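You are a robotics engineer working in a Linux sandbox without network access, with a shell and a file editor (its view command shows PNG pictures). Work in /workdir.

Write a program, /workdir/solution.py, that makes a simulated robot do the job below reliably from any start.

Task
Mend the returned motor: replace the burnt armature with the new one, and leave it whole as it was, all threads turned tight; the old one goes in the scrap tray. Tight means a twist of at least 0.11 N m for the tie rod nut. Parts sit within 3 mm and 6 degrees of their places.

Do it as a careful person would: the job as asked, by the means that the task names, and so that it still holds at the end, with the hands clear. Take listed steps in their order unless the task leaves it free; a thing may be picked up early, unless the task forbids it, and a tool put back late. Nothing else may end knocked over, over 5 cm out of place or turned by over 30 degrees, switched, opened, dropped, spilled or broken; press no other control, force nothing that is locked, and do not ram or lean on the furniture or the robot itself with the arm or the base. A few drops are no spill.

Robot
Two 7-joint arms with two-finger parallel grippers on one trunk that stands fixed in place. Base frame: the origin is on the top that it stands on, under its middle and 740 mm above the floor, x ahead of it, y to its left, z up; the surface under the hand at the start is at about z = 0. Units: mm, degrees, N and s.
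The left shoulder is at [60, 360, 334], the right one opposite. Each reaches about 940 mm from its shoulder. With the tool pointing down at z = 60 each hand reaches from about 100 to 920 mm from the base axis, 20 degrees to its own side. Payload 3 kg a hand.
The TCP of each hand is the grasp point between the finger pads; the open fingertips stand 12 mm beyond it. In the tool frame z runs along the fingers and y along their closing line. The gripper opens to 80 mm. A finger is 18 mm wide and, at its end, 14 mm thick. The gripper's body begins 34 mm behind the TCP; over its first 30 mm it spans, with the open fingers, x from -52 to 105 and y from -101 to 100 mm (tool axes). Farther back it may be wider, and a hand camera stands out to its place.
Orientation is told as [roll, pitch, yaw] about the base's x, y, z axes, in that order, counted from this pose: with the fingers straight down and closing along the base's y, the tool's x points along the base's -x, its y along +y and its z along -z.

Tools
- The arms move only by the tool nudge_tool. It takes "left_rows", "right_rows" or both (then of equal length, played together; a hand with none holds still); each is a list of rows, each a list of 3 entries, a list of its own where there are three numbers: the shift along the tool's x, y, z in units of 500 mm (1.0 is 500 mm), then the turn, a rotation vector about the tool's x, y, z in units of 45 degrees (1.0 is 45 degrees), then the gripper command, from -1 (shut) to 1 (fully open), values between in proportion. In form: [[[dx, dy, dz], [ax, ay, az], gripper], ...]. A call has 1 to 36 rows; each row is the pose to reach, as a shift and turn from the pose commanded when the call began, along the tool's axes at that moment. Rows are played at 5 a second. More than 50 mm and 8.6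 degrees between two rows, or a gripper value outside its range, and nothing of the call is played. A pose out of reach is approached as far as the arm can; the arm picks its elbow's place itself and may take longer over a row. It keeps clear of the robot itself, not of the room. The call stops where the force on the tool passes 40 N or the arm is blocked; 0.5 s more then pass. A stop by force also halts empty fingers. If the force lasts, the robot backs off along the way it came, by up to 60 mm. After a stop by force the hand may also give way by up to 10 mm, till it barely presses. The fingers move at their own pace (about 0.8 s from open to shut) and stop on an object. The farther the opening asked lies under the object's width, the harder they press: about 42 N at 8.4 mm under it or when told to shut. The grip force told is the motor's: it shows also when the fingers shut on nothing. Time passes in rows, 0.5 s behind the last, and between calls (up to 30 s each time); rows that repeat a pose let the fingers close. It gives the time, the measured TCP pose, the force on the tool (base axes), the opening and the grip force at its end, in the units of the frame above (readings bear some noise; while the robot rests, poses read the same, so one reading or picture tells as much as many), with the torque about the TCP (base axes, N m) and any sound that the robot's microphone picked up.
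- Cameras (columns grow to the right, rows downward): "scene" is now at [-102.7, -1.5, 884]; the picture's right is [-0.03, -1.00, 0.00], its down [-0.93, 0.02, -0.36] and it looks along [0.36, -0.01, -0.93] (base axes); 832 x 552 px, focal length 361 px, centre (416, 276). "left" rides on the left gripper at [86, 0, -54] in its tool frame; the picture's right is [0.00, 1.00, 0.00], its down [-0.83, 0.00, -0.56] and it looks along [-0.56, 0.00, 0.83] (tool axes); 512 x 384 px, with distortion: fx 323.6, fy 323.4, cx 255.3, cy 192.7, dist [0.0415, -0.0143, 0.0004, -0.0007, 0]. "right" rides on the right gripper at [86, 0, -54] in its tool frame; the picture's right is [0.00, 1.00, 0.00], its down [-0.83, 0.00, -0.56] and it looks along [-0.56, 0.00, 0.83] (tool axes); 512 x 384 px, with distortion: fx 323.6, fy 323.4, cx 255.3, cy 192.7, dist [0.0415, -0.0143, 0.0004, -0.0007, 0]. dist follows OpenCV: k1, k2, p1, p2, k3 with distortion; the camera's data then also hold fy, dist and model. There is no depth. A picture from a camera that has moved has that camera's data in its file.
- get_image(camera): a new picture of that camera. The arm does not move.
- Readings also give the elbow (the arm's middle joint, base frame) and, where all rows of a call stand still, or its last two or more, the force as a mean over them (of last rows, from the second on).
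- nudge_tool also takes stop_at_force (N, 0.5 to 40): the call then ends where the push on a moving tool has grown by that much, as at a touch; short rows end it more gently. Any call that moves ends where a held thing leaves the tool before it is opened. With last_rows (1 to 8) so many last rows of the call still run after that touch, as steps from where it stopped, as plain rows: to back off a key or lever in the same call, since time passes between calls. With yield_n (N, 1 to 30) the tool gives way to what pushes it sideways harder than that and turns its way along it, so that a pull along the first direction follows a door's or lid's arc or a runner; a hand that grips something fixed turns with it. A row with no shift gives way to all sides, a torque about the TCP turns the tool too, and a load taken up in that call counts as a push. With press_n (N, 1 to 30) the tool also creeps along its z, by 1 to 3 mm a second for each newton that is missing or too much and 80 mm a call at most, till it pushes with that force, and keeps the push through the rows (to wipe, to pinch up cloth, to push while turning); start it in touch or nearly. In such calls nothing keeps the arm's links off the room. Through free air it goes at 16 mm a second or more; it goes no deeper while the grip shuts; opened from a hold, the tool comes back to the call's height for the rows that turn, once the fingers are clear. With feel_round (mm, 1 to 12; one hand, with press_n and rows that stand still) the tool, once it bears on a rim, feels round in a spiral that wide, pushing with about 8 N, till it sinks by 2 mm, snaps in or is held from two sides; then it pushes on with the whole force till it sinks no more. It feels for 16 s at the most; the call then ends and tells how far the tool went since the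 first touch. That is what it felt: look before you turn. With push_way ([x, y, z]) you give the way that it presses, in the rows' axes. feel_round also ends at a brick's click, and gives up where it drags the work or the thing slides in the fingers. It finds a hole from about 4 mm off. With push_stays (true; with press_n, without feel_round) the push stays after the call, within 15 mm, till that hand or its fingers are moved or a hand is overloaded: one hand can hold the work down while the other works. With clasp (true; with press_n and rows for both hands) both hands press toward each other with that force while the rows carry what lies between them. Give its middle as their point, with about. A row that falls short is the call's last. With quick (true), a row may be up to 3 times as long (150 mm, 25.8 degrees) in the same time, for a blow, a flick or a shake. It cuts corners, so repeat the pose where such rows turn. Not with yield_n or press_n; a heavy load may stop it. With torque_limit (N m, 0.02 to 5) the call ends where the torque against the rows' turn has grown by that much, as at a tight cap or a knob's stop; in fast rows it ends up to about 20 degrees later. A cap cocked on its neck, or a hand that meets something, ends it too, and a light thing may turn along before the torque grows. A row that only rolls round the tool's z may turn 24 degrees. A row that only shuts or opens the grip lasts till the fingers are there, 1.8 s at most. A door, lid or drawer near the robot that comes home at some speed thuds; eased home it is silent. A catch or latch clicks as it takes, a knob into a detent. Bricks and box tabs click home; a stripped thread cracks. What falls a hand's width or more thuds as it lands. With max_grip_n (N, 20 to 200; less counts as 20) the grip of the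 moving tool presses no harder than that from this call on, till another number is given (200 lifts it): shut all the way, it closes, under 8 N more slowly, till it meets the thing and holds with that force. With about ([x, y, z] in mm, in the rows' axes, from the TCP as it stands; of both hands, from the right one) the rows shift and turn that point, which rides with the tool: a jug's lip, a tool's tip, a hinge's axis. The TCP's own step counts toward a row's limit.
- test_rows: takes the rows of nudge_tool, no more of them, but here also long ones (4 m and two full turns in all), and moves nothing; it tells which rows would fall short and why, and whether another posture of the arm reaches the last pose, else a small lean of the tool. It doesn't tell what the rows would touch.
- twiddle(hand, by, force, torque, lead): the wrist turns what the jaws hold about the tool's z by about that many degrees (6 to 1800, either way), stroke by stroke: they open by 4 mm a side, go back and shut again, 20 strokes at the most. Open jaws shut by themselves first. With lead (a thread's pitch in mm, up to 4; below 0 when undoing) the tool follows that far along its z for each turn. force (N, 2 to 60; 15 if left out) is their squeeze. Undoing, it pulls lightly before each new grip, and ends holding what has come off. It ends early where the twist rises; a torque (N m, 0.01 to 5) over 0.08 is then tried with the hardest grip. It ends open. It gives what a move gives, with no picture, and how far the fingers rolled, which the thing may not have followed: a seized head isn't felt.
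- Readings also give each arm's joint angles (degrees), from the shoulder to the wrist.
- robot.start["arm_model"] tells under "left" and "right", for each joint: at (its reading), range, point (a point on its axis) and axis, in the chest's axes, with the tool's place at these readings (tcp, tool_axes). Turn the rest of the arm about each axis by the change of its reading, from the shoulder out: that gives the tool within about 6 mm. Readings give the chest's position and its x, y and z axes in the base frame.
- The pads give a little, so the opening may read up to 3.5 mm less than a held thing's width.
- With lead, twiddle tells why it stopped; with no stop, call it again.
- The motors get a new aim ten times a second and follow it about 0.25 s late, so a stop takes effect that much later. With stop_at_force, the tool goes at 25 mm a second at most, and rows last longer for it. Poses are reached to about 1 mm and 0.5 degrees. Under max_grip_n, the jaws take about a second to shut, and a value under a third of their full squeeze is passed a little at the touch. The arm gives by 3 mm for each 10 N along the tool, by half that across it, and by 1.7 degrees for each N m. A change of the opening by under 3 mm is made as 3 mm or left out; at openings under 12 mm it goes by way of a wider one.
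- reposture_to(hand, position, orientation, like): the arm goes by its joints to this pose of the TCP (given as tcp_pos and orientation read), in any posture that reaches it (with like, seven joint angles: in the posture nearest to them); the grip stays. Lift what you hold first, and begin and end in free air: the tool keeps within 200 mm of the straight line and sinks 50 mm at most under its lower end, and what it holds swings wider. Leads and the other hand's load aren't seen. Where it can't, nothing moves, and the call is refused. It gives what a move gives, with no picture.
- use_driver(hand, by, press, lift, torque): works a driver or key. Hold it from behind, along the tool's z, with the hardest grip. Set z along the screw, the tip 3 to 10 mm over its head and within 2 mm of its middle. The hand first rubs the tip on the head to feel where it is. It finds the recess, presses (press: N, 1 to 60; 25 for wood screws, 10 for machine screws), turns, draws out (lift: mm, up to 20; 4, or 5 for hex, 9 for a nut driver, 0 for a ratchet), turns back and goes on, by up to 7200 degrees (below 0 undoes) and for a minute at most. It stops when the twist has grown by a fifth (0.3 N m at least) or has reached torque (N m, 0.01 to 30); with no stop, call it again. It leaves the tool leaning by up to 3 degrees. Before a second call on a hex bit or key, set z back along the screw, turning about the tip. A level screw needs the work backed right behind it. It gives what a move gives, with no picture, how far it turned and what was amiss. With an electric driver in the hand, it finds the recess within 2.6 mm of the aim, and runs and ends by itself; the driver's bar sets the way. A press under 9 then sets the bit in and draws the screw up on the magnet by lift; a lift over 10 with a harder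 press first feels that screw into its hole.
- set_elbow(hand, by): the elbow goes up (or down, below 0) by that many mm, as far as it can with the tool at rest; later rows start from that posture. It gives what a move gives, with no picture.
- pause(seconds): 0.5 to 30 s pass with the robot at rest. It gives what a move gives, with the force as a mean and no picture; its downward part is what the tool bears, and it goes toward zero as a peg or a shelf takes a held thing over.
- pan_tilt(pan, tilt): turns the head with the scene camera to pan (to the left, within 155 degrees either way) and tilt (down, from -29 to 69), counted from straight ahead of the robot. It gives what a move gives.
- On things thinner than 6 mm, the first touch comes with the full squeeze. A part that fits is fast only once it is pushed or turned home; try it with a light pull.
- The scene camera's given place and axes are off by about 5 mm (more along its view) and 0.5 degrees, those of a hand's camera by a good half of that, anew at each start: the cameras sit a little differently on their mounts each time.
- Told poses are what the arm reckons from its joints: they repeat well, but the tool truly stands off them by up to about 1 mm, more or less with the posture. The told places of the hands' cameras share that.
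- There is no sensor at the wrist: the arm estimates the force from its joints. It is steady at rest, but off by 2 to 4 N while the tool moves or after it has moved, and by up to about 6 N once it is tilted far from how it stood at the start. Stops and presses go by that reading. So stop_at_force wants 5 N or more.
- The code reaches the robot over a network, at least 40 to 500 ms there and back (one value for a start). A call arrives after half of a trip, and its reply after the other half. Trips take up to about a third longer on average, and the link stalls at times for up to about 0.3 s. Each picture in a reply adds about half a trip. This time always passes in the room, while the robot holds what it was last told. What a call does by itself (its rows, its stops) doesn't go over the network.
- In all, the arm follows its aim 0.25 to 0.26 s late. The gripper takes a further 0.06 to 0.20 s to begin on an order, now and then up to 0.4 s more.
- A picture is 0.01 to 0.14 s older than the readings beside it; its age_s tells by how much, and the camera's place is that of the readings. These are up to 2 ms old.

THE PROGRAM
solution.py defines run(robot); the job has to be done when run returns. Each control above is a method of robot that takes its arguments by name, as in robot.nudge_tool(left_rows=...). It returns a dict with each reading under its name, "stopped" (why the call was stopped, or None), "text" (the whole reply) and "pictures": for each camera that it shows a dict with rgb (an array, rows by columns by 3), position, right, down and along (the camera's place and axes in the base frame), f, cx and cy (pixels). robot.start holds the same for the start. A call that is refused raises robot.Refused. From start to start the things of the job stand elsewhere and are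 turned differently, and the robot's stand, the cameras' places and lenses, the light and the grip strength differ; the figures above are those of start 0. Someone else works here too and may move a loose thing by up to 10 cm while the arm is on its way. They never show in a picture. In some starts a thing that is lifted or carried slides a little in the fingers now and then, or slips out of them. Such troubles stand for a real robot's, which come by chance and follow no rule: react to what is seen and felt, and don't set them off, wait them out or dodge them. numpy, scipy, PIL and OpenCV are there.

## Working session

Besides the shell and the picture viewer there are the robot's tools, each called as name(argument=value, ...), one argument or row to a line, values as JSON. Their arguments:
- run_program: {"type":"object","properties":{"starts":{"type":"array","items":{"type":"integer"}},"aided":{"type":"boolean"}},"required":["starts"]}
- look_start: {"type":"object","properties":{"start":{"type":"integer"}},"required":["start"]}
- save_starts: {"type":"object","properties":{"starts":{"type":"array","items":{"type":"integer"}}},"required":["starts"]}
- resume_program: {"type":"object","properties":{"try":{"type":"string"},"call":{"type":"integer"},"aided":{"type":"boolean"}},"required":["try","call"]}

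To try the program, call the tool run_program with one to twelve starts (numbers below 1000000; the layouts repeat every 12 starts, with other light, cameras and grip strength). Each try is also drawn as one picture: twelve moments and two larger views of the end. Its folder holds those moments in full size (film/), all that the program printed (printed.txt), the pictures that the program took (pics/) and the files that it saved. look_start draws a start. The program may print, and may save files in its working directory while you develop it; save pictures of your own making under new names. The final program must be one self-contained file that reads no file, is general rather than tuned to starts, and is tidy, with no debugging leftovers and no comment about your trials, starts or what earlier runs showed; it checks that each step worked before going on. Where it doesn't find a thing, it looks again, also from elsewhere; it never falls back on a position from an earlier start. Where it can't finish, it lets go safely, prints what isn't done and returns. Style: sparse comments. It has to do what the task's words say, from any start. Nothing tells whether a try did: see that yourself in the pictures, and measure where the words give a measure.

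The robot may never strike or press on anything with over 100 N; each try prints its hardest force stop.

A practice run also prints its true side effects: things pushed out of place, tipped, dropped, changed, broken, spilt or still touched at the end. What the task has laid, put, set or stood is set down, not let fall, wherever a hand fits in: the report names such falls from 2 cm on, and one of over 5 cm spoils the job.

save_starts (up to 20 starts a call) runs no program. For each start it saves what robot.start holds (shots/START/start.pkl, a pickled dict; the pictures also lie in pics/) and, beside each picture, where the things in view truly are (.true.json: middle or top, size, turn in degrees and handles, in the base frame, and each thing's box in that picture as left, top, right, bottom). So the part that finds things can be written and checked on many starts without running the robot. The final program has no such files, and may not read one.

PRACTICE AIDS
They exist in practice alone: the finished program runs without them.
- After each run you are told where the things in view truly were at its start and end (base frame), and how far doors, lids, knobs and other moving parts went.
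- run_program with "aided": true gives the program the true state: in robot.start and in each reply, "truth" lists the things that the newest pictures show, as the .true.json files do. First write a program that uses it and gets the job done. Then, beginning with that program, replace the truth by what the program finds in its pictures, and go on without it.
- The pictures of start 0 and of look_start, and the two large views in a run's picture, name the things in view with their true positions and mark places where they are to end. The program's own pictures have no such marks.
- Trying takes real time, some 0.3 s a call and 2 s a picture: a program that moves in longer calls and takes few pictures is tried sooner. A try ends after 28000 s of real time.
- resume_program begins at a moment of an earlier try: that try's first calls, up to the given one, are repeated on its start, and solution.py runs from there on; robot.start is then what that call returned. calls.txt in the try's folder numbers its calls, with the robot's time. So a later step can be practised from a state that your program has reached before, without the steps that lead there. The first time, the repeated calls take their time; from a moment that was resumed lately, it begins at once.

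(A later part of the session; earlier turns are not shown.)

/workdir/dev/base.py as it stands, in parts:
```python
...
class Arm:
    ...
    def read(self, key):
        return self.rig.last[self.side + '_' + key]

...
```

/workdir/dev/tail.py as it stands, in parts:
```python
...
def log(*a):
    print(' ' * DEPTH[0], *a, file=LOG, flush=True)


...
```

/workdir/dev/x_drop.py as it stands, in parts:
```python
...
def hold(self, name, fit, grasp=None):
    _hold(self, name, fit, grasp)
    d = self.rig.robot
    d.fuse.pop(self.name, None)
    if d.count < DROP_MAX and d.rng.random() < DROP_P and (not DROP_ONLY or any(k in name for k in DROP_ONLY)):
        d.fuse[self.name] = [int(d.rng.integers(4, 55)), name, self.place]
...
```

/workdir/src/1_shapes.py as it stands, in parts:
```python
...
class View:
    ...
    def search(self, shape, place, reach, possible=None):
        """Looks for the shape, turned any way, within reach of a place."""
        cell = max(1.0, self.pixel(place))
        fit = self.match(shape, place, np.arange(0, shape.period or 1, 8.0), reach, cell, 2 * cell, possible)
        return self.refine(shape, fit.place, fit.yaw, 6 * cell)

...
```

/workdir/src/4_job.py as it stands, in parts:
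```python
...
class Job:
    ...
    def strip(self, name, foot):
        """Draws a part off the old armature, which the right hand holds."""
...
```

run_program(
  starts=[108,109,110,111,112,113,114,115,116,117,118,119],
  aided=true,
)

```text
start 108: the program ran to its end; ended at 706 s after 378 calls; force stops 0; side effects: none; picture: runs/039_start108/film.png
truly, at the start (base frame, mm): motor housing middle [210.0, 0.0, 76.0], turned -90.0 degrees; new armature middle [131.0, -195.0, 15.0], turned -110.0 degrees; brush ring middle [210.0, 0.0, 82.0], turned -90.0 degrees; end shield middle [210.0, 0.0, 101.0], turned -90.0 degrees; tie rod nut middle [210.0, 31.0, 122.0], turned -90.0 degrees; tie rod nut middle [210.0, -31.0, 122.0], turned -90.0 degrees; scrap tray top [304.0, 300.0, 4.0], turned -63.0 degrees; returned motor leaflet middle [400.0, -90.0, 133.0], turned -89.0 degrees; scrap tray middle [304.0, 300.0, 15.0], turned -63.0 degrees; parts bin middle [545.0, 520.0, 35.0], turned -90.0 degrees
truly, at the end (base frame, mm): motor housing middle [209.0, 0.0, 76.0], turned -90.0 degrees; new armature middle [470.0, 312.0, 15.0], turned -60.0 degrees; brass spacer middle [129.0, -165.0, 14.0], turned 31.0 degrees; rear bearing middle [197.0, -139.0, 4.0], turned 120.0 degrees; end shield middle [208.0, 138.0, 14.0], turned -90.0 degrees; tie rod nut middle [148.0, -115.0, 7.0], turned -146.0 degrees; burnt armature middle [109.0, -132.0, 15.0], turned 31.0 degrees; scrap tray top [304.0, 300.0, 4.0], turned -63.0 degrees
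DROP armature [ 129 -200  196]
Trouble in "lay the new armature ready": the armature slipped out of the left hand
DROP old armature [365 -39 361]
Trouble in "take off the bearing": the old armature slipped out of the right hand
Trouble in "take off the spacer": the right hand finds no way to its aim
Trouble in "take off the spacer": the old armature seems to have moved
DROP old armature [ 100 -150   31]
Trouble in "take off the spacer": the left hand was stopped: the held thing left the tool (DROP)
Trouble in "take off the spacer": the right hand has lost the old armature
Trouble in "take off the spacer": the right hand has lost the old armature
Trouble in "take off the spacer": the right hand has lost the old armature
Trouble in "take off the spacer": the right hand has lost the old armature
Not done: take off the spacer, take off the ring, scrap the old armature, fit the armature, fit the ring, fit the spacer, fit the bearing, fit the shield, fit the first nut, fit the second nut, tighten the nuts, check the motor

start 109: the program ran to its end; ended at 784 s after 415 calls; force stops 0; side effects: none; picture: runs/039_start109/film.png
truly, at the start (base frame, mm): motor housing middle [210.0, -150.0, 76.0], turned -90.0 degrees; new armature middle [317.0, -256.0, 15.0], turned 134.0 degrees; brush ring middle [210.0, -150.0, 82.0], turned -90.0 degrees; end shield middle [210.0, -150.0, 101.0], turned -90.0 degrees; tie rod nut middle [210.0, -119.0, 122.0], turned -90.0 degrees; tie rod nut middle [210.0, -181.0, 122.0], turned -90.0 degrees; scrap tray top [251.0, 192.0, 4.0], turned -104.0 degrees; returned motor leaflet middle [504.0, -189.0, 133.0], turned -86.0 degrees; parts bin middle [545.0, -670.0, 35.0], turned -90.0 degrees
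truly, at the end (base frame, mm): motor housing middle [210.0, -150.0, 76.0], turned -89.0 degrees; new armature middle [297.0, -28.0, 15.0], turned 90.0 degrees; brush ring middle [376.0, 180.0, 22.0], turned -50.0 degrees; end shield middle [326.0, -135.0, 14.0], turned -22.0 degrees; burnt armature middle [360.0, 166.0, 15.0], turned -34.0 degrees; scrap tray top [251.0, 192.0, 4.0], turned -104.0 degrees
Trouble in "take off the first nut": the first nut slipped out of the left hand
DROP shield [ 316 -222  200]
Trouble in "take off the shield": the shield slipped out of the left hand
DROP old armature [320 100 399]
Trouble in "take out the old armature": the old armature slipped out of the left hand
Trouble in "take out the old armature": the bearing is not on the motor
Trouble in "take off the bearing": the old armature seems to have moved
Trouble in "take off the bearing": the left hand has no room at the old armature
Trouble in "take off the bearing": the left hand closed to 0 mm on a thing of 5 mm
Trouble in "take off the bearing": the left hand has no room at the old armature
Trouble in "take off the bearing": the left hand has no room at the old armature
Trouble in "take off the bearing": the left hand has no room at the old armature
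Trouble in "take off the bearing": the old armature seems to have moved
Not done: take off the bearing, take off the spacer, take off the ring, scrap the old armature, fit the armature, fit the ring, fit the spacer, fit the bearing, fit the shield, fit the first nut, fit the second nut, tighten the nuts, check the motor

start 110: the program ran to its end; ended at 1708 s after 1764 calls; force stops 0; side effects: none; picture: runs/039_start110/film.png
truly, at the start (base frame, mm): motor housing middle [210.0, -150.0, 76.0], turned -90.0 degrees; new armature middle [332.0, -263.0, 15.0], turned 130.0 degrees; brush ring middle [210.0, -150.0, 82.0], turned -90.0 degrees; end shield middle [210.0, -150.0, 101.0], turned -90.0 degrees; tie rod nut middle [210.0, -119.0, 122.0], turned -90.0 degrees; tie rod nut middle [210.0, -181.0, 122.0], turned -90.0 degrees; scrap tray top [204.0, 197.0, 4.0], turned -124.0 degrees; returned motor leaflet middle [501.0, -91.0, 133.0], turned -91.0 degrees; parts bin middle [545.0, -670.0, 35.0], turned -90.0 degrees
truly, at the end (base frame, mm): motor housing middle [210.0, -149.0, 76.0], turned -90.0 degrees; new armature middle [209.0, -150.0, 64.0], turned -179.0 degrees; brush ring middle [210.0, -149.0, 82.0], turned -90.0 degrees; rear bearing middle [364.0, 173.0, 4.0], turned -30.0 degrees; end shield middle [292.0, 77.0, 14.0], turned -150.0 degrees; tie rod nut middle [353.0, -235.0, 7.0], turned -50.0 degrees; tie rod nut middle [352.0, -307.0, 7.0], turned -47.0 degrees; burnt armature middle [208.0, 203.0, 19.0], turned 146.0 degrees; scrap tray top [204.0, 197.0, 4.0], turned -124.0 degrees
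DROP armature [329 -18 132]
Trouble in "lay the new armature ready": the armature slipped out of the left hand
DROP old armature [ 400 -460  379]
Trouble in "take off the bearing": the old armature slipped out of the right hand
Trouble in "take off the spacer": the left hand closed to 4 mm on a thing of 12 mm
Trouble in "take off the spacer": the left hand closed to 4 mm on a thing of 12 mm
Trouble in "take off the ring": the left hand closed to 12 mm on a thing of 44 mm
DROP ring [196  19  26]
Trouble in "fit the ring": the ring slipped out of the left hand
Trouble in "fit the spacer": the spacer is not in sight
Trouble in "fit the spacer": the spacer is not in sight
Trouble in "fit the spacer": the spacer is not in sight
Trouble in "fit the spacer": the spacer is not in sight
Trouble in "fit the spacer": the spacer is not in sight
Trouble in "fit the spacer": the spacer is not in sight
Trouble in "fit the spacer": the spacer is not in sight
Not done: fit the spacer, fit the bearing, fit the shield, fit the first nut, fit the second nut, tighten the nuts, check the motor

start 111: the program ran to its end; ended at 633 s after 350 calls; force stops 0; side effects: rm spacer on the floor; rm burnt was dropped, not set down; burnt armature was let fall 36 cm into its place; picture: runs/039_start111/film.png
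truly, at the start (base frame, mm): motor housing middle [210.0, -150.0, 76.0], turned -90.0 degrees; new armature middle [324.0, -341.0, 15.0], turned -110.0 degrees; brush ring middle [210.0, -150.0, 82.0], turned -90.0 degrees; end shield middle [210.0, -150.0, 101.0], turned -90.0 degrees; tie rod nut middle [210.0, -119.0, 122.0], turned -90.0 degrees; tie rod nut middle [210.0, -181.0, 122.0], turned -90.0 degrees; scrap tray top [216.0, 120.0, 4.0], turned -80.0 degrees; returned motor leaflet middle [493.0, -195.0, 133.0], turned -88.0 degrees; scrap tray middle [216.0, 120.0, 15.0], turned -80.0 degrees; parts bin middle [545.0, -670.0, 35.0], turned -90.0 degrees
truly, at the end (base frame, mm): motor housing middle [210.0, -150.0, 76.0], turned -90.0 degrees; new armature middle [382.0, 129.0, 15.0], turned 92.0 degrees; brush ring middle [458.0, -494.0, 6.0], turned 131.0 degrees; rear bearing middle [388.0, 209.0, 4.0], turned -90.0 degrees; end shield middle [296.0, -235.0, 14.0], turned 12.0 degrees; burnt armature middle [377.0, -214.0, 15.0], turned -169.0 degrees; scrap tray top [216.0, 120.0, 4.0], turned -80.0 degrees
DROP first nut [208 -30  42]
Trouble in "take off the first nut": the first nut slipped out of the left hand
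DROP old armature [ 400 -256  380]
Trouble in "take off the bearing": the old armature slipped out of the right hand
Trouble in "take off the spacer": the left hand has no room at the old armature
Trouble in "take off the spacer": the left hand has no room at the old armature
Trouble in "take off the spacer": the left hand has no room at the old armature
Trouble in "take off the spacer": the left hand has no room at the old armature
Trouble in "take off the spacer": the left hand has no room at the old armature
Trouble in "take off the spacer": the left hand has no room at the old armature
Trouble in "take off the spacer": the left hand has no room at the old armature
Not done: take off the spacer, take off the ring, scrap the old armature, fit the armature, fit the ring, fit the spacer, fit the bearing, fit the shield, fit the first nut, fit the second nut, tighten the nuts, check the motor

start 112: the program ran to its end; ended at 74 s after 51 calls; force stops 0; side effects: rm armature on the floor; picture: runs/039_start112/film.png
truly, at the start (base frame, mm): motor housing middle [210.0, -150.0, 76.0], turned -90.0 degrees; new armature middle [95.0, -142.0, 15.0], turned -74.0 degrees; brush ring middle [210.0, -150.0, 82.0], turned -90.0 degrees; end shield middle [210.0, -150.0, 101.0], turned -90.0 degrees; tie rod nut middle [210.0, -119.0, 122.0], turned -90.0 degrees; tie rod nut middle [210.0, -181.0, 122.0], turned -90.0 degrees; scrap tray top [246.0, 179.0, 4.0], turned -76.0 degrees; returned motor leaflet middle [461.0, -218.0, 133.0], turned -74.0 degrees; parts bin middle [545.0, -670.0, 35.0], turned -90.0 degrees
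truly, at the end (base frame, mm): motor housing middle [210.0, -150.0, 76.0], turned -90.0 degrees; brush ring middle [210.0, -150.0, 82.0], turned -90.0 degrees; end shield middle [210.0, -150.0, 101.0], turned -90.0 degrees; tie rod nut middle [210.0, -119.0, 122.0], turned -90.0 degrees; tie rod nut middle [210.0, -181.0, 122.0], turned -90.0 degrees; burnt armature middle [210.0, -150.0, 64.0], turned -90.0 degrees; returned motor leaflet middle [461.0, -218.0, 133.0], turned -74.0 degrees; scrap tray middle [246.0, 179.0, 15.0], turned -76.0 degrees
Trouble in "lay the new armature ready": the armature slipped out of the left hand
CRASH "solution.py", line 1513, in g
    r = f(self, *a, **k)
  File "solution.py", line 1074, in plan_bench
    if not self.is_ready('armature'):
           ~~~~~~~~~~~~~^^^^^^^^^^^^
  File "solution.py", line 1058, in is_ready
    fit = self.things[name]
          ~~~~~~~~~~~^^^^^^
KeyError: 'armature'

start 113: the program ran to its end; ended at 1331 s after 856 calls; force stops 0; side effects: none; picture: runs/039_start113/film.png
truly, at the start (base frame, mm): motor housing middle [210.0, -150.0, 76.0], turned -90.0 degrees; new armature middle [340.0, -311.0, 15.0], turned 48.0 degrees; brush ring middle [210.0, -150.0, 82.0], turned -90.0 degrees; end shield middle [210.0, -150.0, 101.0], turned -90.0 degrees; tie rod nut middle [210.0, -119.0, 122.0], turned -90.0 degrees; tie rod nut middle [210.0, -181.0, 122.0], turned -90.0 degrees; scrap tray top [158.0, 88.0, 4.0], turned -89.0 degrees; returned motor leaflet middle [510.0, -77.0, 133.0], turned -93.0 degrees; parts bin middle [545.0, -670.0, 35.0], turned -90.0 degrees
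truly, at the end (base frame, mm): motor housing middle [210.0, -150.0, 76.0], turned -91.0 degrees; new armature middle [368.0, 353.0, 15.0], turned -90.0 degrees; brush ring middle [290.0, 114.0, 6.0], turned -180.0 degrees; brass spacer middle [366.0, 66.0, 4.0], turned -37.0 degrees; rear bearing middle [316.0, -162.0, 4.0], turned 179.0 degrees; end shield middle [353.0, 197.0, 14.0], turned -30.0 degrees; tie rod nut middle [200.0, -12.0, 7.0], turned -155.0 degrees; tie rod nut middle [358.0, -63.0, 7.0], turned -135.0 degrees; burnt armature middle [159.0, 100.0, 19.0], turned 1.0 degrees; scrap tray top [154.0, 88.0, 4.0], turned -89.0 degrees
Trouble in "lay the new armature ready": the armature seems to have moved
Trouble in "take off the first nut": the first nut slipped out of the left hand
DROP old armature [ 210 -150  170]
Trouble in "take out the old armature": the old armature slipped out of the left hand
DROP armature [ 400 -460  380]
Trouble in "fit the armature": the armature slipped out of the right hand
Trouble in "fit the armature": the armature is not on the motor
Trouble in "fit the armature": the armature slipped out of the left hand
DROP armature [269 -69 309]
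Trouble in "fit the armature": the armature slipped out of the left hand
Trouble in "fit the armature": the hand met something beside the armature
Trouble in "fit the armature": the armature seems to have moved
Trouble in "fit the armature": the right hand finds no way to its aim
Not done: fit the armature, fit the ring, fit the spacer, fit the bearing, fit the shield, fit the first nut, fit the second nut, tighten the nuts, check the motor

start 114: the program ran to its end; ended at 1270 s after 539 calls; force stops 0; side effects: none; picture: runs/039_start114/film.png
truly, at the start (base frame, mm): motor housing middle [210.0, -150.0, 76.0], turned -90.0 degrees; new armature middle [275.0, -271.0, 15.0], turned 137.0 degrees; brush ring middle [210.0, -150.0, 82.0], turned -90.0 degrees; end shield middle [210.0, -150.0, 101.0], turned -90.0 degrees; tie rod nut middle [210.0, -119.0, 122.0], turned -90.0 degrees; tie rod nut middle [210.0, -181.0, 122.0], turned -90.0 degrees; scrap tray top [181.0, 173.0, 4.0], turned -105.0 degrees; returned motor leaflet middle [491.0, -31.0, 133.0], turned -86.0 degrees
truly, at the end (base frame, mm): motor housing middle [210.0, -150.0, 76.0], turned -90.0 degrees; new armature middle [211.0, -149.0, 64.0], turned -167.0 degrees; brush ring middle [211.0, -150.0, 82.0], turned -90.0 degrees; rear bearing middle [316.0, -68.0, 4.0], turned 0.0 degrees; end shield middle [363.0, -319.0, 14.0], turned -179.0 degrees; tie rod nut middle [395.0, -181.0, 7.0], turned 139.0 degrees; burnt armature middle [181.0, 167.0, 19.0], turned 165.0 degrees; scrap tray top [181.0, 173.0, 4.0], turned -105.0 degrees; returned motor leaflet middle [492.0, -31.0, 133.0], turned -86.0 degrees; scrap tray middle [181.0, 173.0, 15.0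], turned -105.0 degrees
DROP first nut [208 -30  23]
Trouble in "take off the first nut": the left hand was stopped: the held thing left the tool (DROP)
DROP second nut [ 245 -150  174]
Trouble in "take off the second nut": the second nut slipped out of the left hand
DROP bearing [320  99 449]
Trouble in "take off the bearing": the bearing slipped out of the left hand
Trouble in "scrap the old armature": the tray seems to have moved
CRASH (self, *a, **k)
  File "solution.py", line 965, in posture
    if name not in self.fallen or SHAPES[name] not in (NUT, SPACER):
                                  ^^^^^^^^^^^^^^^^^^^^^^^^^^^^^^^^^
ValueError: The truth value of an array with more than one element is ambiguous. Use a.any() or a.all()

start 115: the program ran to its end; ended at 581 s after 310 calls; force stops 0; side effects: none; picture: runs/039_start115/film.png
truly, at the start (base frame, mm): motor housing middle [210.0, 50.0, 76.0], turned -90.0 degrees; new armature middle [236.0, -38.0, 15.0], turned -162.0 degrees; brush ring middle [210.0, 50.0, 82.0], turned -90.0 degrees; end shield middle [210.0, 50.0, 101.0], turned -90.0 degrees; tie rod nut middle [210.0, 81.0, 122.0], turned -90.0 degrees; tie rod nut middle [210.0, 19.0, 122.0], turned -90.0 degrees; scrap tray top [321.0, 361.0, 4.0], turned -87.0 degrees; parts bin middle [545.0, 570.0, 35.0], turned -90.0 degrees; returned motor leaflet middle [457.0, -4.0, 133.0], turned -78.0 degrees; scrap tray middle [321.0, 361.0, 15.0], turned -87.0 degrees
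truly, at the end (base frame, mm): motor housing middle [210.0, 50.0, 76.0], turned -89.0 degrees; new armature middle [372.0, -323.0, 15.0], turned 62.0 degrees; brush ring middle [320.0, 215.0, 22.0], turned -8.0 degrees; rear bearing middle [326.0, 226.0, 15.0], turned -1.0 degrees; end shield middle [173.0, -101.0, 14.0], turned -60.0 degrees; tie rod nut middle [305.0, -42.0, 7.0], turned -100.0 degrees; tie rod nut middle [341.0, -210.0, 7.0], turned -70.0 degrees; burnt armature middle [326.0, 185.0, 15.0], turned 0.0 degrees; scrap tray top [321.0, 361.0, 4.0], turned -87.0 degrees
DROP old armature [285  79 345]
Trouble in "take out the old armature": the old armature slipped out of the left hand
Trouble in "take off the bearing": the left hand has no room at the old armature
Trouble in "take off the bearing": the left hand has no room at the old armature
Trouble in "take off the bearing": the left hand has no room at the old armature
Trouble in "take off the bearing": the left hand has no room at the old armature
Trouble in "take off the bearing": the left hand has no room at the old armature
Trouble in "take off the bearing": the left hand has no room at the old armature
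Trouble in "take off the bearing": the left hand has no room at the old armature
Not done: take off the bearing, take off the spacer, take off the ring, scrap the old armature, fit the armature, fit the ring, fit the spacer, fit the bearing, fit the shield, fit the first nut, fit the second nut, tighten the nuts, check the motor

start 116: the program ran to its end; ended at 2520 s after 1430 calls; force stops 0; side effects: none; picture: runs/039_start116/film.png
truly, at the start (base frame, mm): motor housing middle [210.0, -150.0, 76.0], turned -90.0 degrees; new armature middle [276.0, -41.0, 15.0], turned -62.0 degrees; brush ring middle [210.0, -150.0, 82.0], turned -90.0 degrees; end shield middle [210.0, -150.0, 101.0], turned -90.0 degrees; tie rod nut middle [210.0, -119.0, 122.0], turned -90.0 degrees; tie rod nut middle [210.0, -181.0, 122.0], turned -90.0 degrees; scrap tray top [254.0, 181.0, 4.0], turned -68.0 degrees; returned motor leaflet middle [471.0, -270.0, 133.0], turned -78.0 degrees; parts bin middle [545.0, -670.0, 35.0], turned -90.0 degrees
truly, at the end (base frame, mm): motor housing middle [210.0, -149.0, 76.0], turned -90.0 degrees; brush ring middle [210.0, -149.0, 82.0], turned 90.0 degrees; end shield middle [210.0, -149.0, 102.0], turned -90.0 degrees; tie rod nut middle [210.0, -118.0, 122.0], turned 132.0 degrees; tie rod nut middle [199.0, 124.0, 7.0], turned -170.0 degrees; burnt armature middle [259.0, 183.0, 19.0], turned 22.0 degrees; scrap tray top [254.0, 181.0, 4.0], turned -68.0 degrees
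DROP second nut [376 174  16]
Trouble in "take off the second nut": the left hand was stopped: the held thing left the tool (DROP)
DROP ring [309 -65 174]
Trouble in "fit the ring": the ring slipped out of the left hand
DROP second nut [375 174  55]
Trouble in "fit the second nut": the second nut slipped out of the left hand
Trouble in "fit the second nut": the second nut slipped out of the left hand
Trouble in "fit the second nut": the second nut is not on the motor
Trouble in "fit the second nut": the second nut is not on the motor
Trouble in "fit the second nut": the second nut is not on the motor
Trouble in "fit the second nut": the second nut is not on the motor
Trouble in "fit the second nut": the second nut is not on the motor
Not done: fit the second nut, tighten the nuts, check the motor

start 117: the program ran to its end; ended at 1444 s after 876 calls; force stops 0; side effects: none; picture: runs/039_start117/film.png
truly, at the start (base frame, mm): motor housing middle [210.0, -150.0, 76.0], turned -90.0 degrees; new armature middle [244.0, -267.0, 15.0], turned -96.0 degrees; brush ring middle [210.0, -150.0, 82.0], turned -90.0 degrees; end shield middle [210.0, -150.0, 101.0], turned -90.0 degrees; tie rod nut middle [210.0, -119.0, 122.0], turned -90.0 degrees; tie rod nut middle [210.0, -181.0, 122.0], turned -90.0 degrees; scrap tray top [177.0, 139.0, 4.0], turned -106.0 degrees; returned motor leaflet middle [472.0, -79.0, 133.0], turned -81.0 degrees; parts bin middle [545.0, -670.0, 35.0], turned -90.0 degrees
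truly, at the end (base frame, mm): motor housing middle [210.0, -150.0, 76.0], turned -90.0 degrees; new armature middle [210.0, -149.0, 64.0], turned 73.0 degrees; brush ring middle [210.0, -149.0, 82.0], turned -91.0 degrees; brass spacer middle [313.0, 154.0, 4.0], turned -50.0 degrees; rear bearing middle [304.0, -65.0, 4.0], turned -1.0 degrees; end shield middle [236.0, -256.0, 14.0], turned -135.0 degrees; tie rod nut middle [281.0, 102.0, 7.0], turned -49.0 degrees; burnt armature middle [181.0, 135.0, 19.0], turned -16.0 degrees; scrap tray top [177.0, 139.0, 4.0], turned -106.0 degrees; scrap tray middle [177.0, 139.0, 15.0], turned -106.0 degrees; returned motor leaflet middle [494.0, -77.0, 133.0], turned -76.0 degrees; parts bin middle [545.0, 370.0, 35.0], turned -90.0 degrees
Trouble in "lay the new armature ready": the armature seems to have moved
Trouble in "lay the new armature ready": the left hand fell short of its aim
DROP armature [316 257  31]
Trouble in "lay the new armature ready": the left hand was stopped: the held thing left the tool (DROP)
DROP second nut [279 102  24]
Trouble in "take off the second nut": the left hand was stopped: the held thing left the tool (DROP)
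DROP spacer [305 162  28]
Trouble in "take off the spacer": the spacer slipped out of the left hand
Trouble in "fit the armature": the right hand finds no way to its aim
DROP armature [ 430 -221  328]
Trouble in "fit the armature": the armature slipped out of the right hand
Trouble in "fit the armature": the left hand was stopped: stopped in row 16 (left hand): the arm was blocked (arm near the other arm); the commanded pose is now the measured one
Trouble in "fit the armature": the left hand was stopped: stopped in row 5 (left hand): the arm was blocked (arm near the other arm); the commanded pose is now the measured one
DROP armature [ 329 -300   63]
Trouble in "fit the armature": the armature slipped out of the left hand
CRASH (self, *a, **k)
  File "solution.py", line 965, in posture
    if name not in self.fallen or SHAPES[name] not in (NUT, SPACER):
                                  ^^^^^^^^^^^^^^^^^^^^^^^^^^^^^^^^^
ValueError: The truth value of an array with more than one element is ambiguous. Use a.any() or a.all()

start 118: the program ran to its end; ended at 1236 s after 666 calls; force stops 0; side effects: rm armature on the floor; picture: runs/039_start118/film.png
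truly, at the start (base frame, mm): motor housing middle [210.0, -150.0, 76.0], turned -90.0 degrees; new armature middle [99.0, -171.0, 15.0], turned 165.0 degrees; brush ring middle [210.0, -150.0, 82.0], turned -90.0 degrees; end shield middle [210.0, -150.0, 101.0], turned -90.0 degrees; tie rod nut middle [210.0, -119.0, 122.0], turned -90.0 degrees; tie rod nut middle [210.0, -181.0, 122.0], turned -90.0 degrees; scrap tray top [203.0, 109.0, 4.0], turned -98.0 degrees; returned motor leaflet middle [447.0, -253.0, 133.0], turned -96.0 degrees; parts bin middle [545.0, -670.0, 35.0], turned -90.0 degrees
truly, at the end (base frame, mm): motor housing middle [210.0, -150.0, 76.0], turned -89.0 degrees; brush ring middle [365.0, 199.0, 6.0], turned -118.0 degrees; rear bearing middle [315.0, 6.0, 4.0], turned -60.0 degrees; end shield middle [376.0, 305.0, 14.0], turned 0.0 degrees; tie rod nut middle [208.0, -31.0, 7.0], turned -155.0 degrees; tie rod nut middle [316.0, -55.0, 7.0], turned -52.0 degrees; burnt armature middle [205.0, 108.0, 19.0], turned -8.0 degrees; scrap tray top [203.0, 109.0, 4.0], turned -98.0 degrees
DROP first nut [208 -30  18]
Trouble in "take off the first nut": the left hand was stopped: the held thing left the tool (DROP)
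DROP spacer [461 102  17]
Trouble in "take off the spacer": the left hand was stopped: the held thing left the tool (DROP)
DROP armature [ 414 -442  371]
Trouble in "fit the armature": the armature slipped out of the right hand
Trouble in "fit the armature": the left hand was stopped: stopped in row 18 (left hand): the arm was blocked (arm near the other arm); the commanded pose is now the measured one
Trouble in "fit the armature": the armature is not on the motor
Trouble in "fit the armature": the right hand has no room at the armature
Trouble in "fit the armature": the right hand has no room at the armature
Trouble in "fit the armature": the right hand has no room at the armature
Trouble in "fit the armature": the right hand has no room at the armature
Not done: fit the armature, fit the ring, fit the spacer, fit the bearing, fit the shield, fit the first nut, fit the second nut, tighten the nuts, check the motor

start 119: the program ran to its end; ended at 821 s after 405 calls; force stops 0; side effects: none; picture: runs/039_start119/film.png
truly, at the start (base frame, mm): motor housing middle [210.0, -50.0, 76.0], turned -90.0 degrees; new armature middle [299.0, -141.0, 15.0], turned 100.0 degrees; brush ring middle [210.0, -50.0, 82.0], turned -90.0 degrees; end shield middle [210.0, -50.0, 101.0], turned -90.0 degrees; tie rod nut middle [210.0, -19.0, 122.0], turned -90.0 degrees; tie rod nut middle [210.0, -81.0, 122.0], turned -90.0 degrees; scrap tray top [135.0, 157.0, 4.0], turned -77.0 degrees; returned motor leaflet middle [522.0, 32.0, 133.0], turned -89.0 degrees; parts bin middle [545.0, 470.0, 35.0], turned -90.0 degrees; parts bin middle [545.0, -570.0, 35.0], turned -90.0 degrees
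truly, at the end (base frame, mm): motor housing middle [210.0, -50.0, 76.0], turned -91.0 degrees; new armature middle [299.0, -141.0, 15.0], turned 100.0 degrees; brush ring middle [344.0, -328.0, 22.0], turned 118.0 degrees; brass spacer middle [344.0, -337.0, 16.0], turned -61.0 degrees; rear bearing middle [338.0, -341.0, 17.0], turned 118.0 degrees; end shield middle [338.0, 193.0, 14.0], turned 23.0 degrees; tie rod nut middle [316.0, -41.0, 7.0], turned 100.0 degrees; burnt armature middle [374.0, -320.0, 15.0], turned 118.0 degrees; scrap tray top [135.0, 157.0, 4.0], turned -77.0 degrees
DROP old armature [310  81 378]
Trouble in "take out the old armature": the old armature slipped out of the left hand
Trouble in "take off the bearing": the old armature seems to have moved
Trouble in "take off the bearing": the left hand has no room at the old armature
Trouble in "take off the bearing": the old armature seems to have moved
Trouble in "take off the bearing": the old armature seems to have moved
Trouble in "take off the bearing": the hand met something beside the old armature
Trouble in "take off the bearing": the left hand closed to 50 mm on a thing of 30 mm
Trouble in "take off the bearing": the left hand closed to 0 mm on a thing of 19 mm
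Not done: take off the bearing, take off the spacer, take off the ring, scrap the old armature, fit the armature, fit the ring, fit the spacer, fit the bearing, fit the shield, fit the first nut, fit the second nut, tighten the nuts, check the motor
```

```bash
cd /workdir
for r in 038_start107 039_start112 039_start109 039_start113; do echo == $r; grep -n -B7 -A0 -m2 "^ *!! \(take\|set_down\|L\.\|R\.\|lower_onto\|park\).*slipped" runs/$r/log.txt | grep -v "odd\|reaches\|truth" | sed 's/ j\[.*//; s/  */ /g; s/ypr//; s/ T-\?0.[0-9]*//' | cut -c1-170; done
```

```text
== 038_start107
291- > take(R armature Grasp([-0.85 0. 16.81] [ 30. 46. 180. 25. 0. 0.]))
292- R.reposture([ 400. -460. 380.]) -> None | #297 t750 p[ 400.4 -459.5 379.7] [28.7 0. -0.1] e[0. 0. 0.] F[ 0.6 -0.9 0.7] gap 45.2/0
293- > confirm(R armature)
294- R.look() -> | #300 t754 p[ 306. -139.4 62.3] [10.1 25.1 0.2] e[-0.07 -0.02 0.03] F[-0.8 0.1 0.8] gap 45.2/0
295- R.feel([ 306.52 -139.68 16.81]) -> False | #301 t760 p[ 307.2 -140.1 17.2] [10.1 25. 0.2] e[ 0.68 -0.42 0.39] F[-1.3 0.2 -0.2] gap 45.2/0
296- R.close_on(30 3.50 2.50) -> None | #302 t762 p[ 307.2 -140.1 17.3] [10.1 25. 0.2] e[ 0.68 -0.42 0.49] F[-0.7 -0.2 0.6] gap 29.2/44
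297- R.hold(armature Fit(0.66 [ 305.69 -139.83 0. ] 190.2) Grasp([-0.85 0. 16.81] [ 30. 46. 180. 25. 0. 0.])) -> None | #302 t762 p[ 307.2 -140.1 17.3] [10.1 25. 0.2] e[ 
298: !! take(R armature Grasp([-0.85 0. 16.81] [ 30. 46. 180. 25. 0. 0.])) the armature slipped out of the right hand 
299: !! take_by_core(armature) the armature slipped out of the right hand 
== 039_start112
45- L.close_on(5 3.50 12.50) -> None | #32 t49 p[ 85. -102.2 17.7] [125.5 0. 0.1] e[0.63 0.06 0.2 ] F[-0.4 0.5 0.8] gap 4.1/35
46- L.hold(armature Fit(0.77 [ 97. -147.53 0. ] 105.6) Grasp([47. 0. 17.5] [ 5. 34. 0. 0. 0. 13.5])) -> None | #32 t49 p[ 85. -102.2 17.7] [125.5 0. 0.1] e[0.63 0.06 0.2 
47- > park(L)
48- > spot_for(armature ((L Grasp([47. 0. 17.5] [ 5. 34. 0. 0. 0. 0.])) (R Grasp([-0.85 0. 16.81] [ 30. 46. 180. 25. 0. 0.]))))
50- < spot_for -> Fit(15.39 [424. 150. 0.] 210.0) 
51- > set_down(L Fit(15.39 [424. 150. 0.] 210.0) Grasp([47. 0. 17.5] [ 5. 34. 0. 0. 0. 13.5]))
52: !! set_down(L Fit(15.39 [424. 150. 0.] 210.0) Grasp([47. 0. 17.5] [ 5. 34. 0. 0. 0. 13.5])) the armature slipped out of the left hand 
53: !! park(L) the armature slipped out of the left hand 
== 039_start109
115- L.hold(first nut Fit(1.00 [ 210.2 -117.8 124.4] -89.8) Grasp([ 0. 0. 15.] [14.5 30.5 0. 0. 0. 0. ])) -> None | #100 t212 p[ 210.2 -117.8 139.4] [64. -0.2 -0.1] e[0. 
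116- > park(L)
117- > spot_for(first nut ((L Grasp([ 0. 0. 15.] [14.5 30.5 0. 0. 0. 0. ])) (L Grasp([ 0. 0. 15.] [14.5 30.5 0. 0. 0. 0. ]))))
118- L.reposture([270. -60. 330.]) -> None | #104 t223 p[270. -60. 329.8] [-108.2 -0.1 0.2] e[0. 0. 0.] F[ 0.4 0.8 -1.5] gap 14.2/42
120- < spot_for -> Fit(17.27 [292. 54. 0.] 270.0) 
121- > set_down(L Fit(17.27 [292. 54. 0.] 270.0) Grasp([ 0. 0. 15.] [14.5 30.5 0. 0. 0. 0. ]))
122: !! set_down(L Fit(17.27 [292. 54. 0.] 270.0) Grasp([ 0. 0. 15.] [14.5 30.5 0. 0. 0. 0. ])) the first nut slipped out of the left hand 
123: !! park(L) the first nut slipped out of the left hand 
== 039_start113
138- L.hold(first nut Fit(1.00 [ 210.1 -119.5 124.4] -90.4) Grasp([ 0. 0. 15.] [14.5 30.5 0. 0. 0. 0. ])) -> None | #114 t220 p[ 210.1 -119.5 139.4] [63.8 -0.2 -0.2] e[0.
139- > park(L)
140- > spot_for(first nut ((L Grasp([ 0. 0. 15.] [14.5 30.5 0. 0. 0. 0. ])) (L Grasp([ 0. 0. 15.] [14.5 30.5 0. 0. 0. 0. ]))))
141- L.reposture([270. -60. 330.]) -> None | #118 t230 p[269.9 -60.2 330.4] [-108.3 0. 0. ] e[0. 0. 0.] F[ 1.4 -0.5 0. ] gap 14.1/36
143- < spot_for -> Fit(18.60 [ 316. -114. 0.] 180.0) 
144- > set_down(L Fit(18.60 [ 316. -114. 0.] 180.0) Grasp([ 0. 0. 15.] [14.5 30.5 0. 0. 0. 0. ]))
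145: !! set_down(L Fit(18.60 [ 316. -114. 0.] 180.0) Grasp([ 0. 0. 15.] [14.5 30.5 0. 0. 0. 0. ])) the first nut slipped out of the left hand 
146: !! park(L) the first nut slipped out of the left hand 
```

View /workdir/runs/039_start112/film.png

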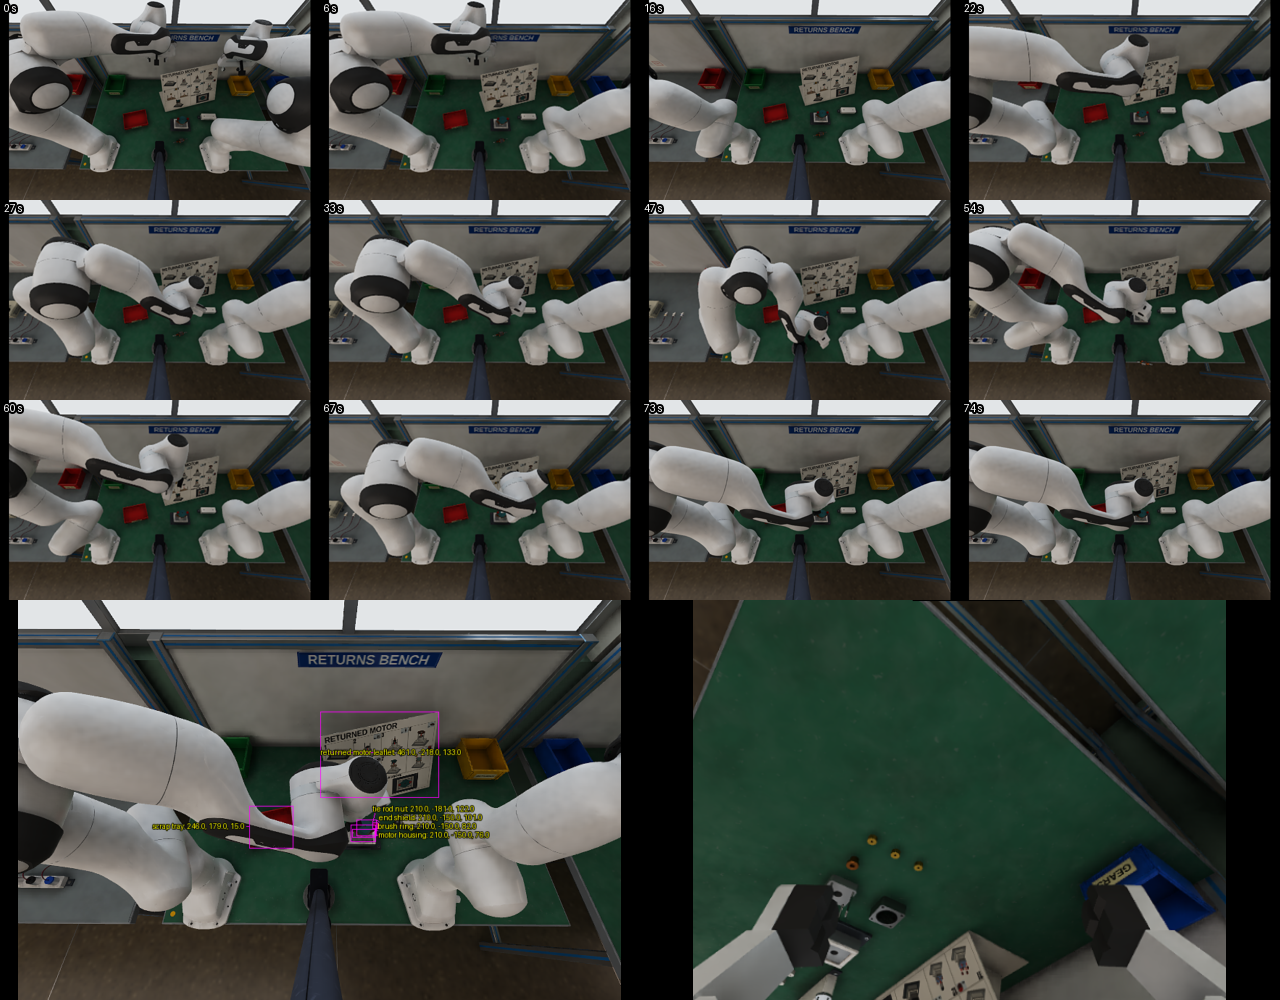

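```bash
cd /workdir && for r in 039_start109 039_start112 039_start113 039_start116 035_start100 035_start102 035_start103 038_start107; do echo == $r; python - $r <<'E'
import sys,re
L=open('/workdir/runs/%s/log.txt'%sys.argv[1]).read().split('\n')
last=-99
for i,l in enumerate(L):
    if 'slipped out' in l and l.strip().startswith('!!'):
        if i-last>6 and not any('DROP' in x for x in L[max(0,i-3):i]):
            h=[x for x in L[max(0,i-25):i] if '.hold(' in x]
            print('HOLD', re.sub(r'\s+',' ',h[-1].split('|')[1].split('ypr')[0]) if h else None, '\n  ', re.sub(r'\s+',' ',l)[:100])
            print('  ', [re.sub(r'\s+',' ',x.split('<f')[0])[:60] for x in L[i:i+40] if 'search(' in x][:1], [re.sub(r'\s+',' ',x)[:60] for x in L[i:i+80] if 'measure ->' in x][:1], [re.sub(r'\s+',' ',x.split('|')[1])[:12] for x in L[i:i+80] if '| #' in x][:1])
        last=i
E
done; sed -n 33,42p runs/039_start112/calls.txt;  sed -n 104,114p runs/039_start109/calls.txt | tr '\n' ';'
```

```text
== 039_start109
HOLD  #100 t212 p[ 210.2 -117.8 139.4]  
    !! set_down(L Fit(17.27 [292. 54. 0.] 270.0) Grasp([ 0. 0. 15.] [14.5 30.5 0. 0. 0. 0. ])) the firs
   [' search(NUT [291.9 54.4 0. ] 160 '] [' < measure -> Fit(0.77 [295.15 74.54 0. ] 0.0) '] [' #114 t236 p']
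== 039_start112
HOLD  #32 t49 p[ 85. -102.2 17.7]  
    !! set_down(L Fit(15.39 [424. 150. 0.] 210.0) Grasp([47. 0. 17.5] [ 5. 34. 0. 0. 0. 13.5])) the arm
   [' search(ARMATURE [178. -70.5 0. ] 160 '] [] [' #42 t64 p[2']
== 039_start113
HOLD  #114 t220 p[ 210.1 -119.5 139.4]  
    !! set_down(L Fit(18.60 [ 316. -114. 0.] 180.0) Grasp([ 0. 0. 15.] [14.5 30.5 0. 0. 0. 0. ])) the f
   [' search(NUT [ 312.9 -110.7 0. ] 160 '] [' < measure -> Fit(0.85 [ 301.14 -101.01 0. ] 0.0) '] [' #128 t239 p']
HOLD  #633 t962 p[304.5 -33.5 17.5]  
    !! set_down(L Fit(15.55 [328. 6. 0.] 180.0) Grasp([31. 0. 17.5] [ 12.5 26.5 180. 0. 0. 4. ])) the a
   [' search(ARMATURE [304.8 -33.8 0. ] 160 '] [' < measure -> Fit(0.77 [271.52 -19.46 0. ] 45.0) '] [' #644 t974 p']
== 039_start116
HOLD  #735 t1595 p[375.7 174.6 15.2]  
    !! lower_onto(second nut) the second nut slipped out of the left hand 
   [' search(NUT [312.1 -63.4 0. ] 160 '] [] [' #743 t1605 ']
== 035_start100
HOLD  #727 t1501 p[351.4 222.5 14.9]  
    !! lower_onto(second nut) the second nut slipped out of the left hand 
   [' search(NUT [340.6 11.8 0. ] 160 '] [' < measure -> Fit(0.36 [205.69 91.27 6.58] 0.0) '] [' #735 t1512 ']
== 035_start102
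HOLD  #42 t77 p[ 269.8 -265.1 23.5]  
    !! set_down(L Fit(17.86 [280. 6. 0.] 330.0) Grasp([ 0. 0. 24.22] [ 30. 56. 180. 0. 12. 6.5])) the a
   [' search(ARMATURE [ 268.4 -266.2 0. ] 160 '] [' < measure -> Fit(0.52 [ 376.82 -179.65 0. ] 306.3) '] [' #54 t90 p[ ']
== 035_start103
HOLD  #184 t410 p[209.1 49.4 110.7]  
    !! set_down(L Fit(15.14 [ 172. -102. 0.] 120.0) Grasp([ 0. 0. 22.] [45. 61. 0. 0. 0. 0.])) the shie
   [' search(SHIELD [185.9 -65.7 0. ] 160 '] [' < measure -> Fit(0.89 [187.72 -61.97 0. ] 164.6) '] [' #194 t426 p']
HOLD  #337 t799 p[ 374. -344.8 17. ]  
    !! take(R armature Grasp([-0.85 0. 16.81] [ 30. 46. 180. 25. 0. 0.])) the armature slipped out of t
   [' search(ARMATURE [ 374.3 -344.5 0. ] 160 '] [' < measure -> Fit(0.46 [ 372.37 -345.67 0. ] 147.5) '] [' #344 t814 p']
HOLD  #548 t1226 p[460.2 366.5 14.1]  
    !! L.reposture([270. -60. 330.]) the ring slipped out of the left hand | #558 t1241 p[ 304.6 -132.5
   [' search(RING [ 304.6 -132.5 0. ] 160 '] [' < measure -> Fit(0.74 [342.79 -92.15 0. ] 106.4) '] [' #558 t1241 ']
== 038_start107
HOLD  #302 t762 p[ 307.2 -140.1 17.3]  
    !! take(R armature Grasp([-0.85 0. 16.81] [ 30. 46. 180. 25. 0. 0.])) the armature slipped out of t
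   [' search(ARMATURE [ 306.9 -139.8 0. ] 160 '] [' < measure -> Fit(0.65 [ 304.46 -139.73 0. ] 189.6) '] [' #309 t777 p']
33 50.4 s nudge_tool
34 51.1 s test_rows
35 51.3 s test_rows
36 51.5 s test_rows
37 54.3 s nudge_tool
38 55.3 s nudge_tool
39 56.1 s nudge_tool
40 56.4 s test_rows
41 59.8 s nudge_tool
42 64.4 s reposture_to
104 222.9 s reposture_to;105 223.9 s test_rows;106 224.1 s test_rows;107 224.4 s test_rows;108 227.5 s nudge_tool;109 228.8 s nudge_tool;110 232.5 s nudge_tool;111 233.5 s nudge_tool;112 233.8 s test_rows;113 235.5 s nudge_tool;114 235.8 s get_image;
```

```bash
cd /workdir && awk '/==== STEP/{s=$3} s>=16' runs/039_start116/log.txt | grep "search\|locate\|truth tie\|measure ->\|STEP" | sed 's/<function.*>//; s/  */ /g' | cut -c1-130 | head -40; ls runs/039_start116/pics | grep png | tail -90 | head -24 | tr '\n' ' '
```

```text
 ==== STEP 16 fit the second nut after call 675 t 1490.1
 truth tie rod nut [210.0, -118.0, 122.0] yaw 132.0 tilt 0
 locate(ROD_TIP Fit(0.00 [ 211.16 -180.5 0. ] 0.0) 8.00) -> Fit(0.99 [ 208.92 -179.53 0. ] 0.0) 
 locate(ROD_TIP Fit(0.99 [ 208.92 -179.53 0. ] 0.0) 8.00) -> Fit(0.94 [ 211.1 -180.41 0. ] 0.0) 
 < measure -> Fit(0.94 [ 210.01 -179.97 0. ] 0.0) 
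 locate(NUT Fit(15.46 [376. 174. 0.] 210.0) 14) -> Fit(0.85 [375.83 173.82 0. ] 210.0) 
 locate(NUT Fit(0.85 [375.83 173.82 0. ] 210.0) 14) -> Fit(0.88 [376.13 173.94 0. ] 210.0) 
 < measure -> Fit(0.85 [375.98 173.88 0. ] 210.0) 
 truth tie rod nut [375.0, 174.0, 7.0] yaw 170.0 tilt 0
 search(NUT [375.3 173.6 0. ] 160 Fit(0.95 [374.42 173.93 0. ] 0.0) 
 locate(NUT Fit(0.95 [374.42 173.93 0. ] 0.0) 14) -> Fit(0.85 [374.96 174.52 0. ] 0.0) 
 locate(NUT Fit(0.85 [374.96 174.52 0. ] 0.0) 30) -> Fit(0.88 [375.69 174.75 0. ] 0.0) 
 < measure -> Fit(0.85 [375.33 174.64 0. ] 0.0) 
 ==== STEP 16 fit the second nut after call 711 t 1553.0
 locate(ROD_TIP Fit(0.00 [ 210.01 -179.97 0. ] 0.0) 8.00) -> Fit(0.99 [ 208.88 -179.44 0. ] 0.0) 
 locate(ROD_TIP Fit(0.99 [ 208.88 -179.44 0. ] 0.0) 8.00) -> Fit(0.93 [ 210.92 -180.34 0. ] 0.0) 
 < measure -> Fit(0.93 [ 209.9 -179.89 0. ] 0.0) 
 locate(NUT Fit(0.85 [375.33 174.64 0. ] 0.0) 14) -> Fit(0.85 [375.14 174.48 0. ] 0.0) 
 locate(NUT Fit(0.85 [375.14 174.48 0. ] 0.0) 30) -> Fit(0.88 [375.49 174.78 0. ] 0.0) 
 < measure -> Fit(0.85 [375.31 174.63 0. ] 0.0) 
 truth tie rod nut [199.0, 124.0, 7.0] yaw -170.0 tilt 90
 search(NUT [312.1 -63.4 0. ] 160 Fit(0.52 [ 148.72 -145. 0. ] 0.0) 
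 locate(NUT Fit(0.52 [ 148.72 -145. 0. ] 0.0) 14) -> Fit(0.01 [ 169.06 -132.21 0. ] 0.0) 
 search(NUT [312.1 -63.4 0. ] 160 Fit(0.49 [263.39 95.31 0. ] 0.0) 
 locate(NUT Fit(0.49 [263.39 95.31 0. ] 0.0) 14) -> Fit(0.17 [267.26 94.13 0. ] 0.0) 
 ==== STEP 16 fit the second nut after call 752 t 1619.4
 search(NUT [312.1 -63.4 0. ] 160 Fit(0.52 [ 148.57 -146.19 0. ] 0.0) 
 locate(NUT Fit(0.52 [ 148.57 -146.19 0. ] 0.0) 14) -> Fit(0.01 [ 168.98 -152.67 0. ] 0.0) 
 search(NUT [312.1 -63.4 0. ] 160 Fit(0.49 [261.37 94.8 0. ] 0.0) 
 locate(NUT Fit(0.49 [261.37 94.8 0. ] 0.0) 14) -> Fit(0.34 [242.38 84.58 0. ] 0.0) 
 search(NUT [ 370. -120. 0.] 160 Fit(0.02 [ 252.16 -214.56 0. ] 0.0) 
 search(NUT [ 170. -120. 0.] 160 Fit(0.13 [ 245.85 -115.68 0. ] 0.0) 
 search(NUT [370. 120. 0.] 160 Fit(0.49 [228.79 85.87 0. ] 0.0) 
 locate(NUT Fit(0.49 [228.79 85.87 0. ] 0.0) 14) -> Fit(0.36 [236.56 90.14 0. ] 0.0) 
 search(NUT [170. 120. 0.] 160 Fit(0.72 [198.2 125.04 0. ] 0.0) 
 locate(NUT Fit(0.72 [198.2 125.04 0. ] 0.0) 14) -> Fit(0.28 [200.28 124.14 0. ] 0.0) 
 search(NUT [ 370. -350. 0.] 160 Fit(0.02 [ 254.95 -420.94 0. ] 0.0) 
 search(NUT [ 170. -350. 0.] 160 Fit(0.02 [ 285.57 -421.12 0. ] 0.0) 
 search(NUT [370. 350. 0.] 160 Fit(0.46 [275.01 274.77 0. ] 0.0) 
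 locate(NUT Fit(0.46 [275.01 274.77 0. ] 0.0) 14) -> Fit(0.39 [286.49 282.66 0. ] 0.0) 
1445_right.png 1474_left.png 1482_right.png 282_right.png 317_right.png 347_right.png 352_right.png 360_right.png 369_left.png 372_left.png 375_left.png 378_left.png 387_right.png 412_right.png 444_left.png 447_left.png 450_left.png 453_left.png 459_left.png 469_left.png 473_left.png 476_left.png 479_left.png 482_left.png 
```

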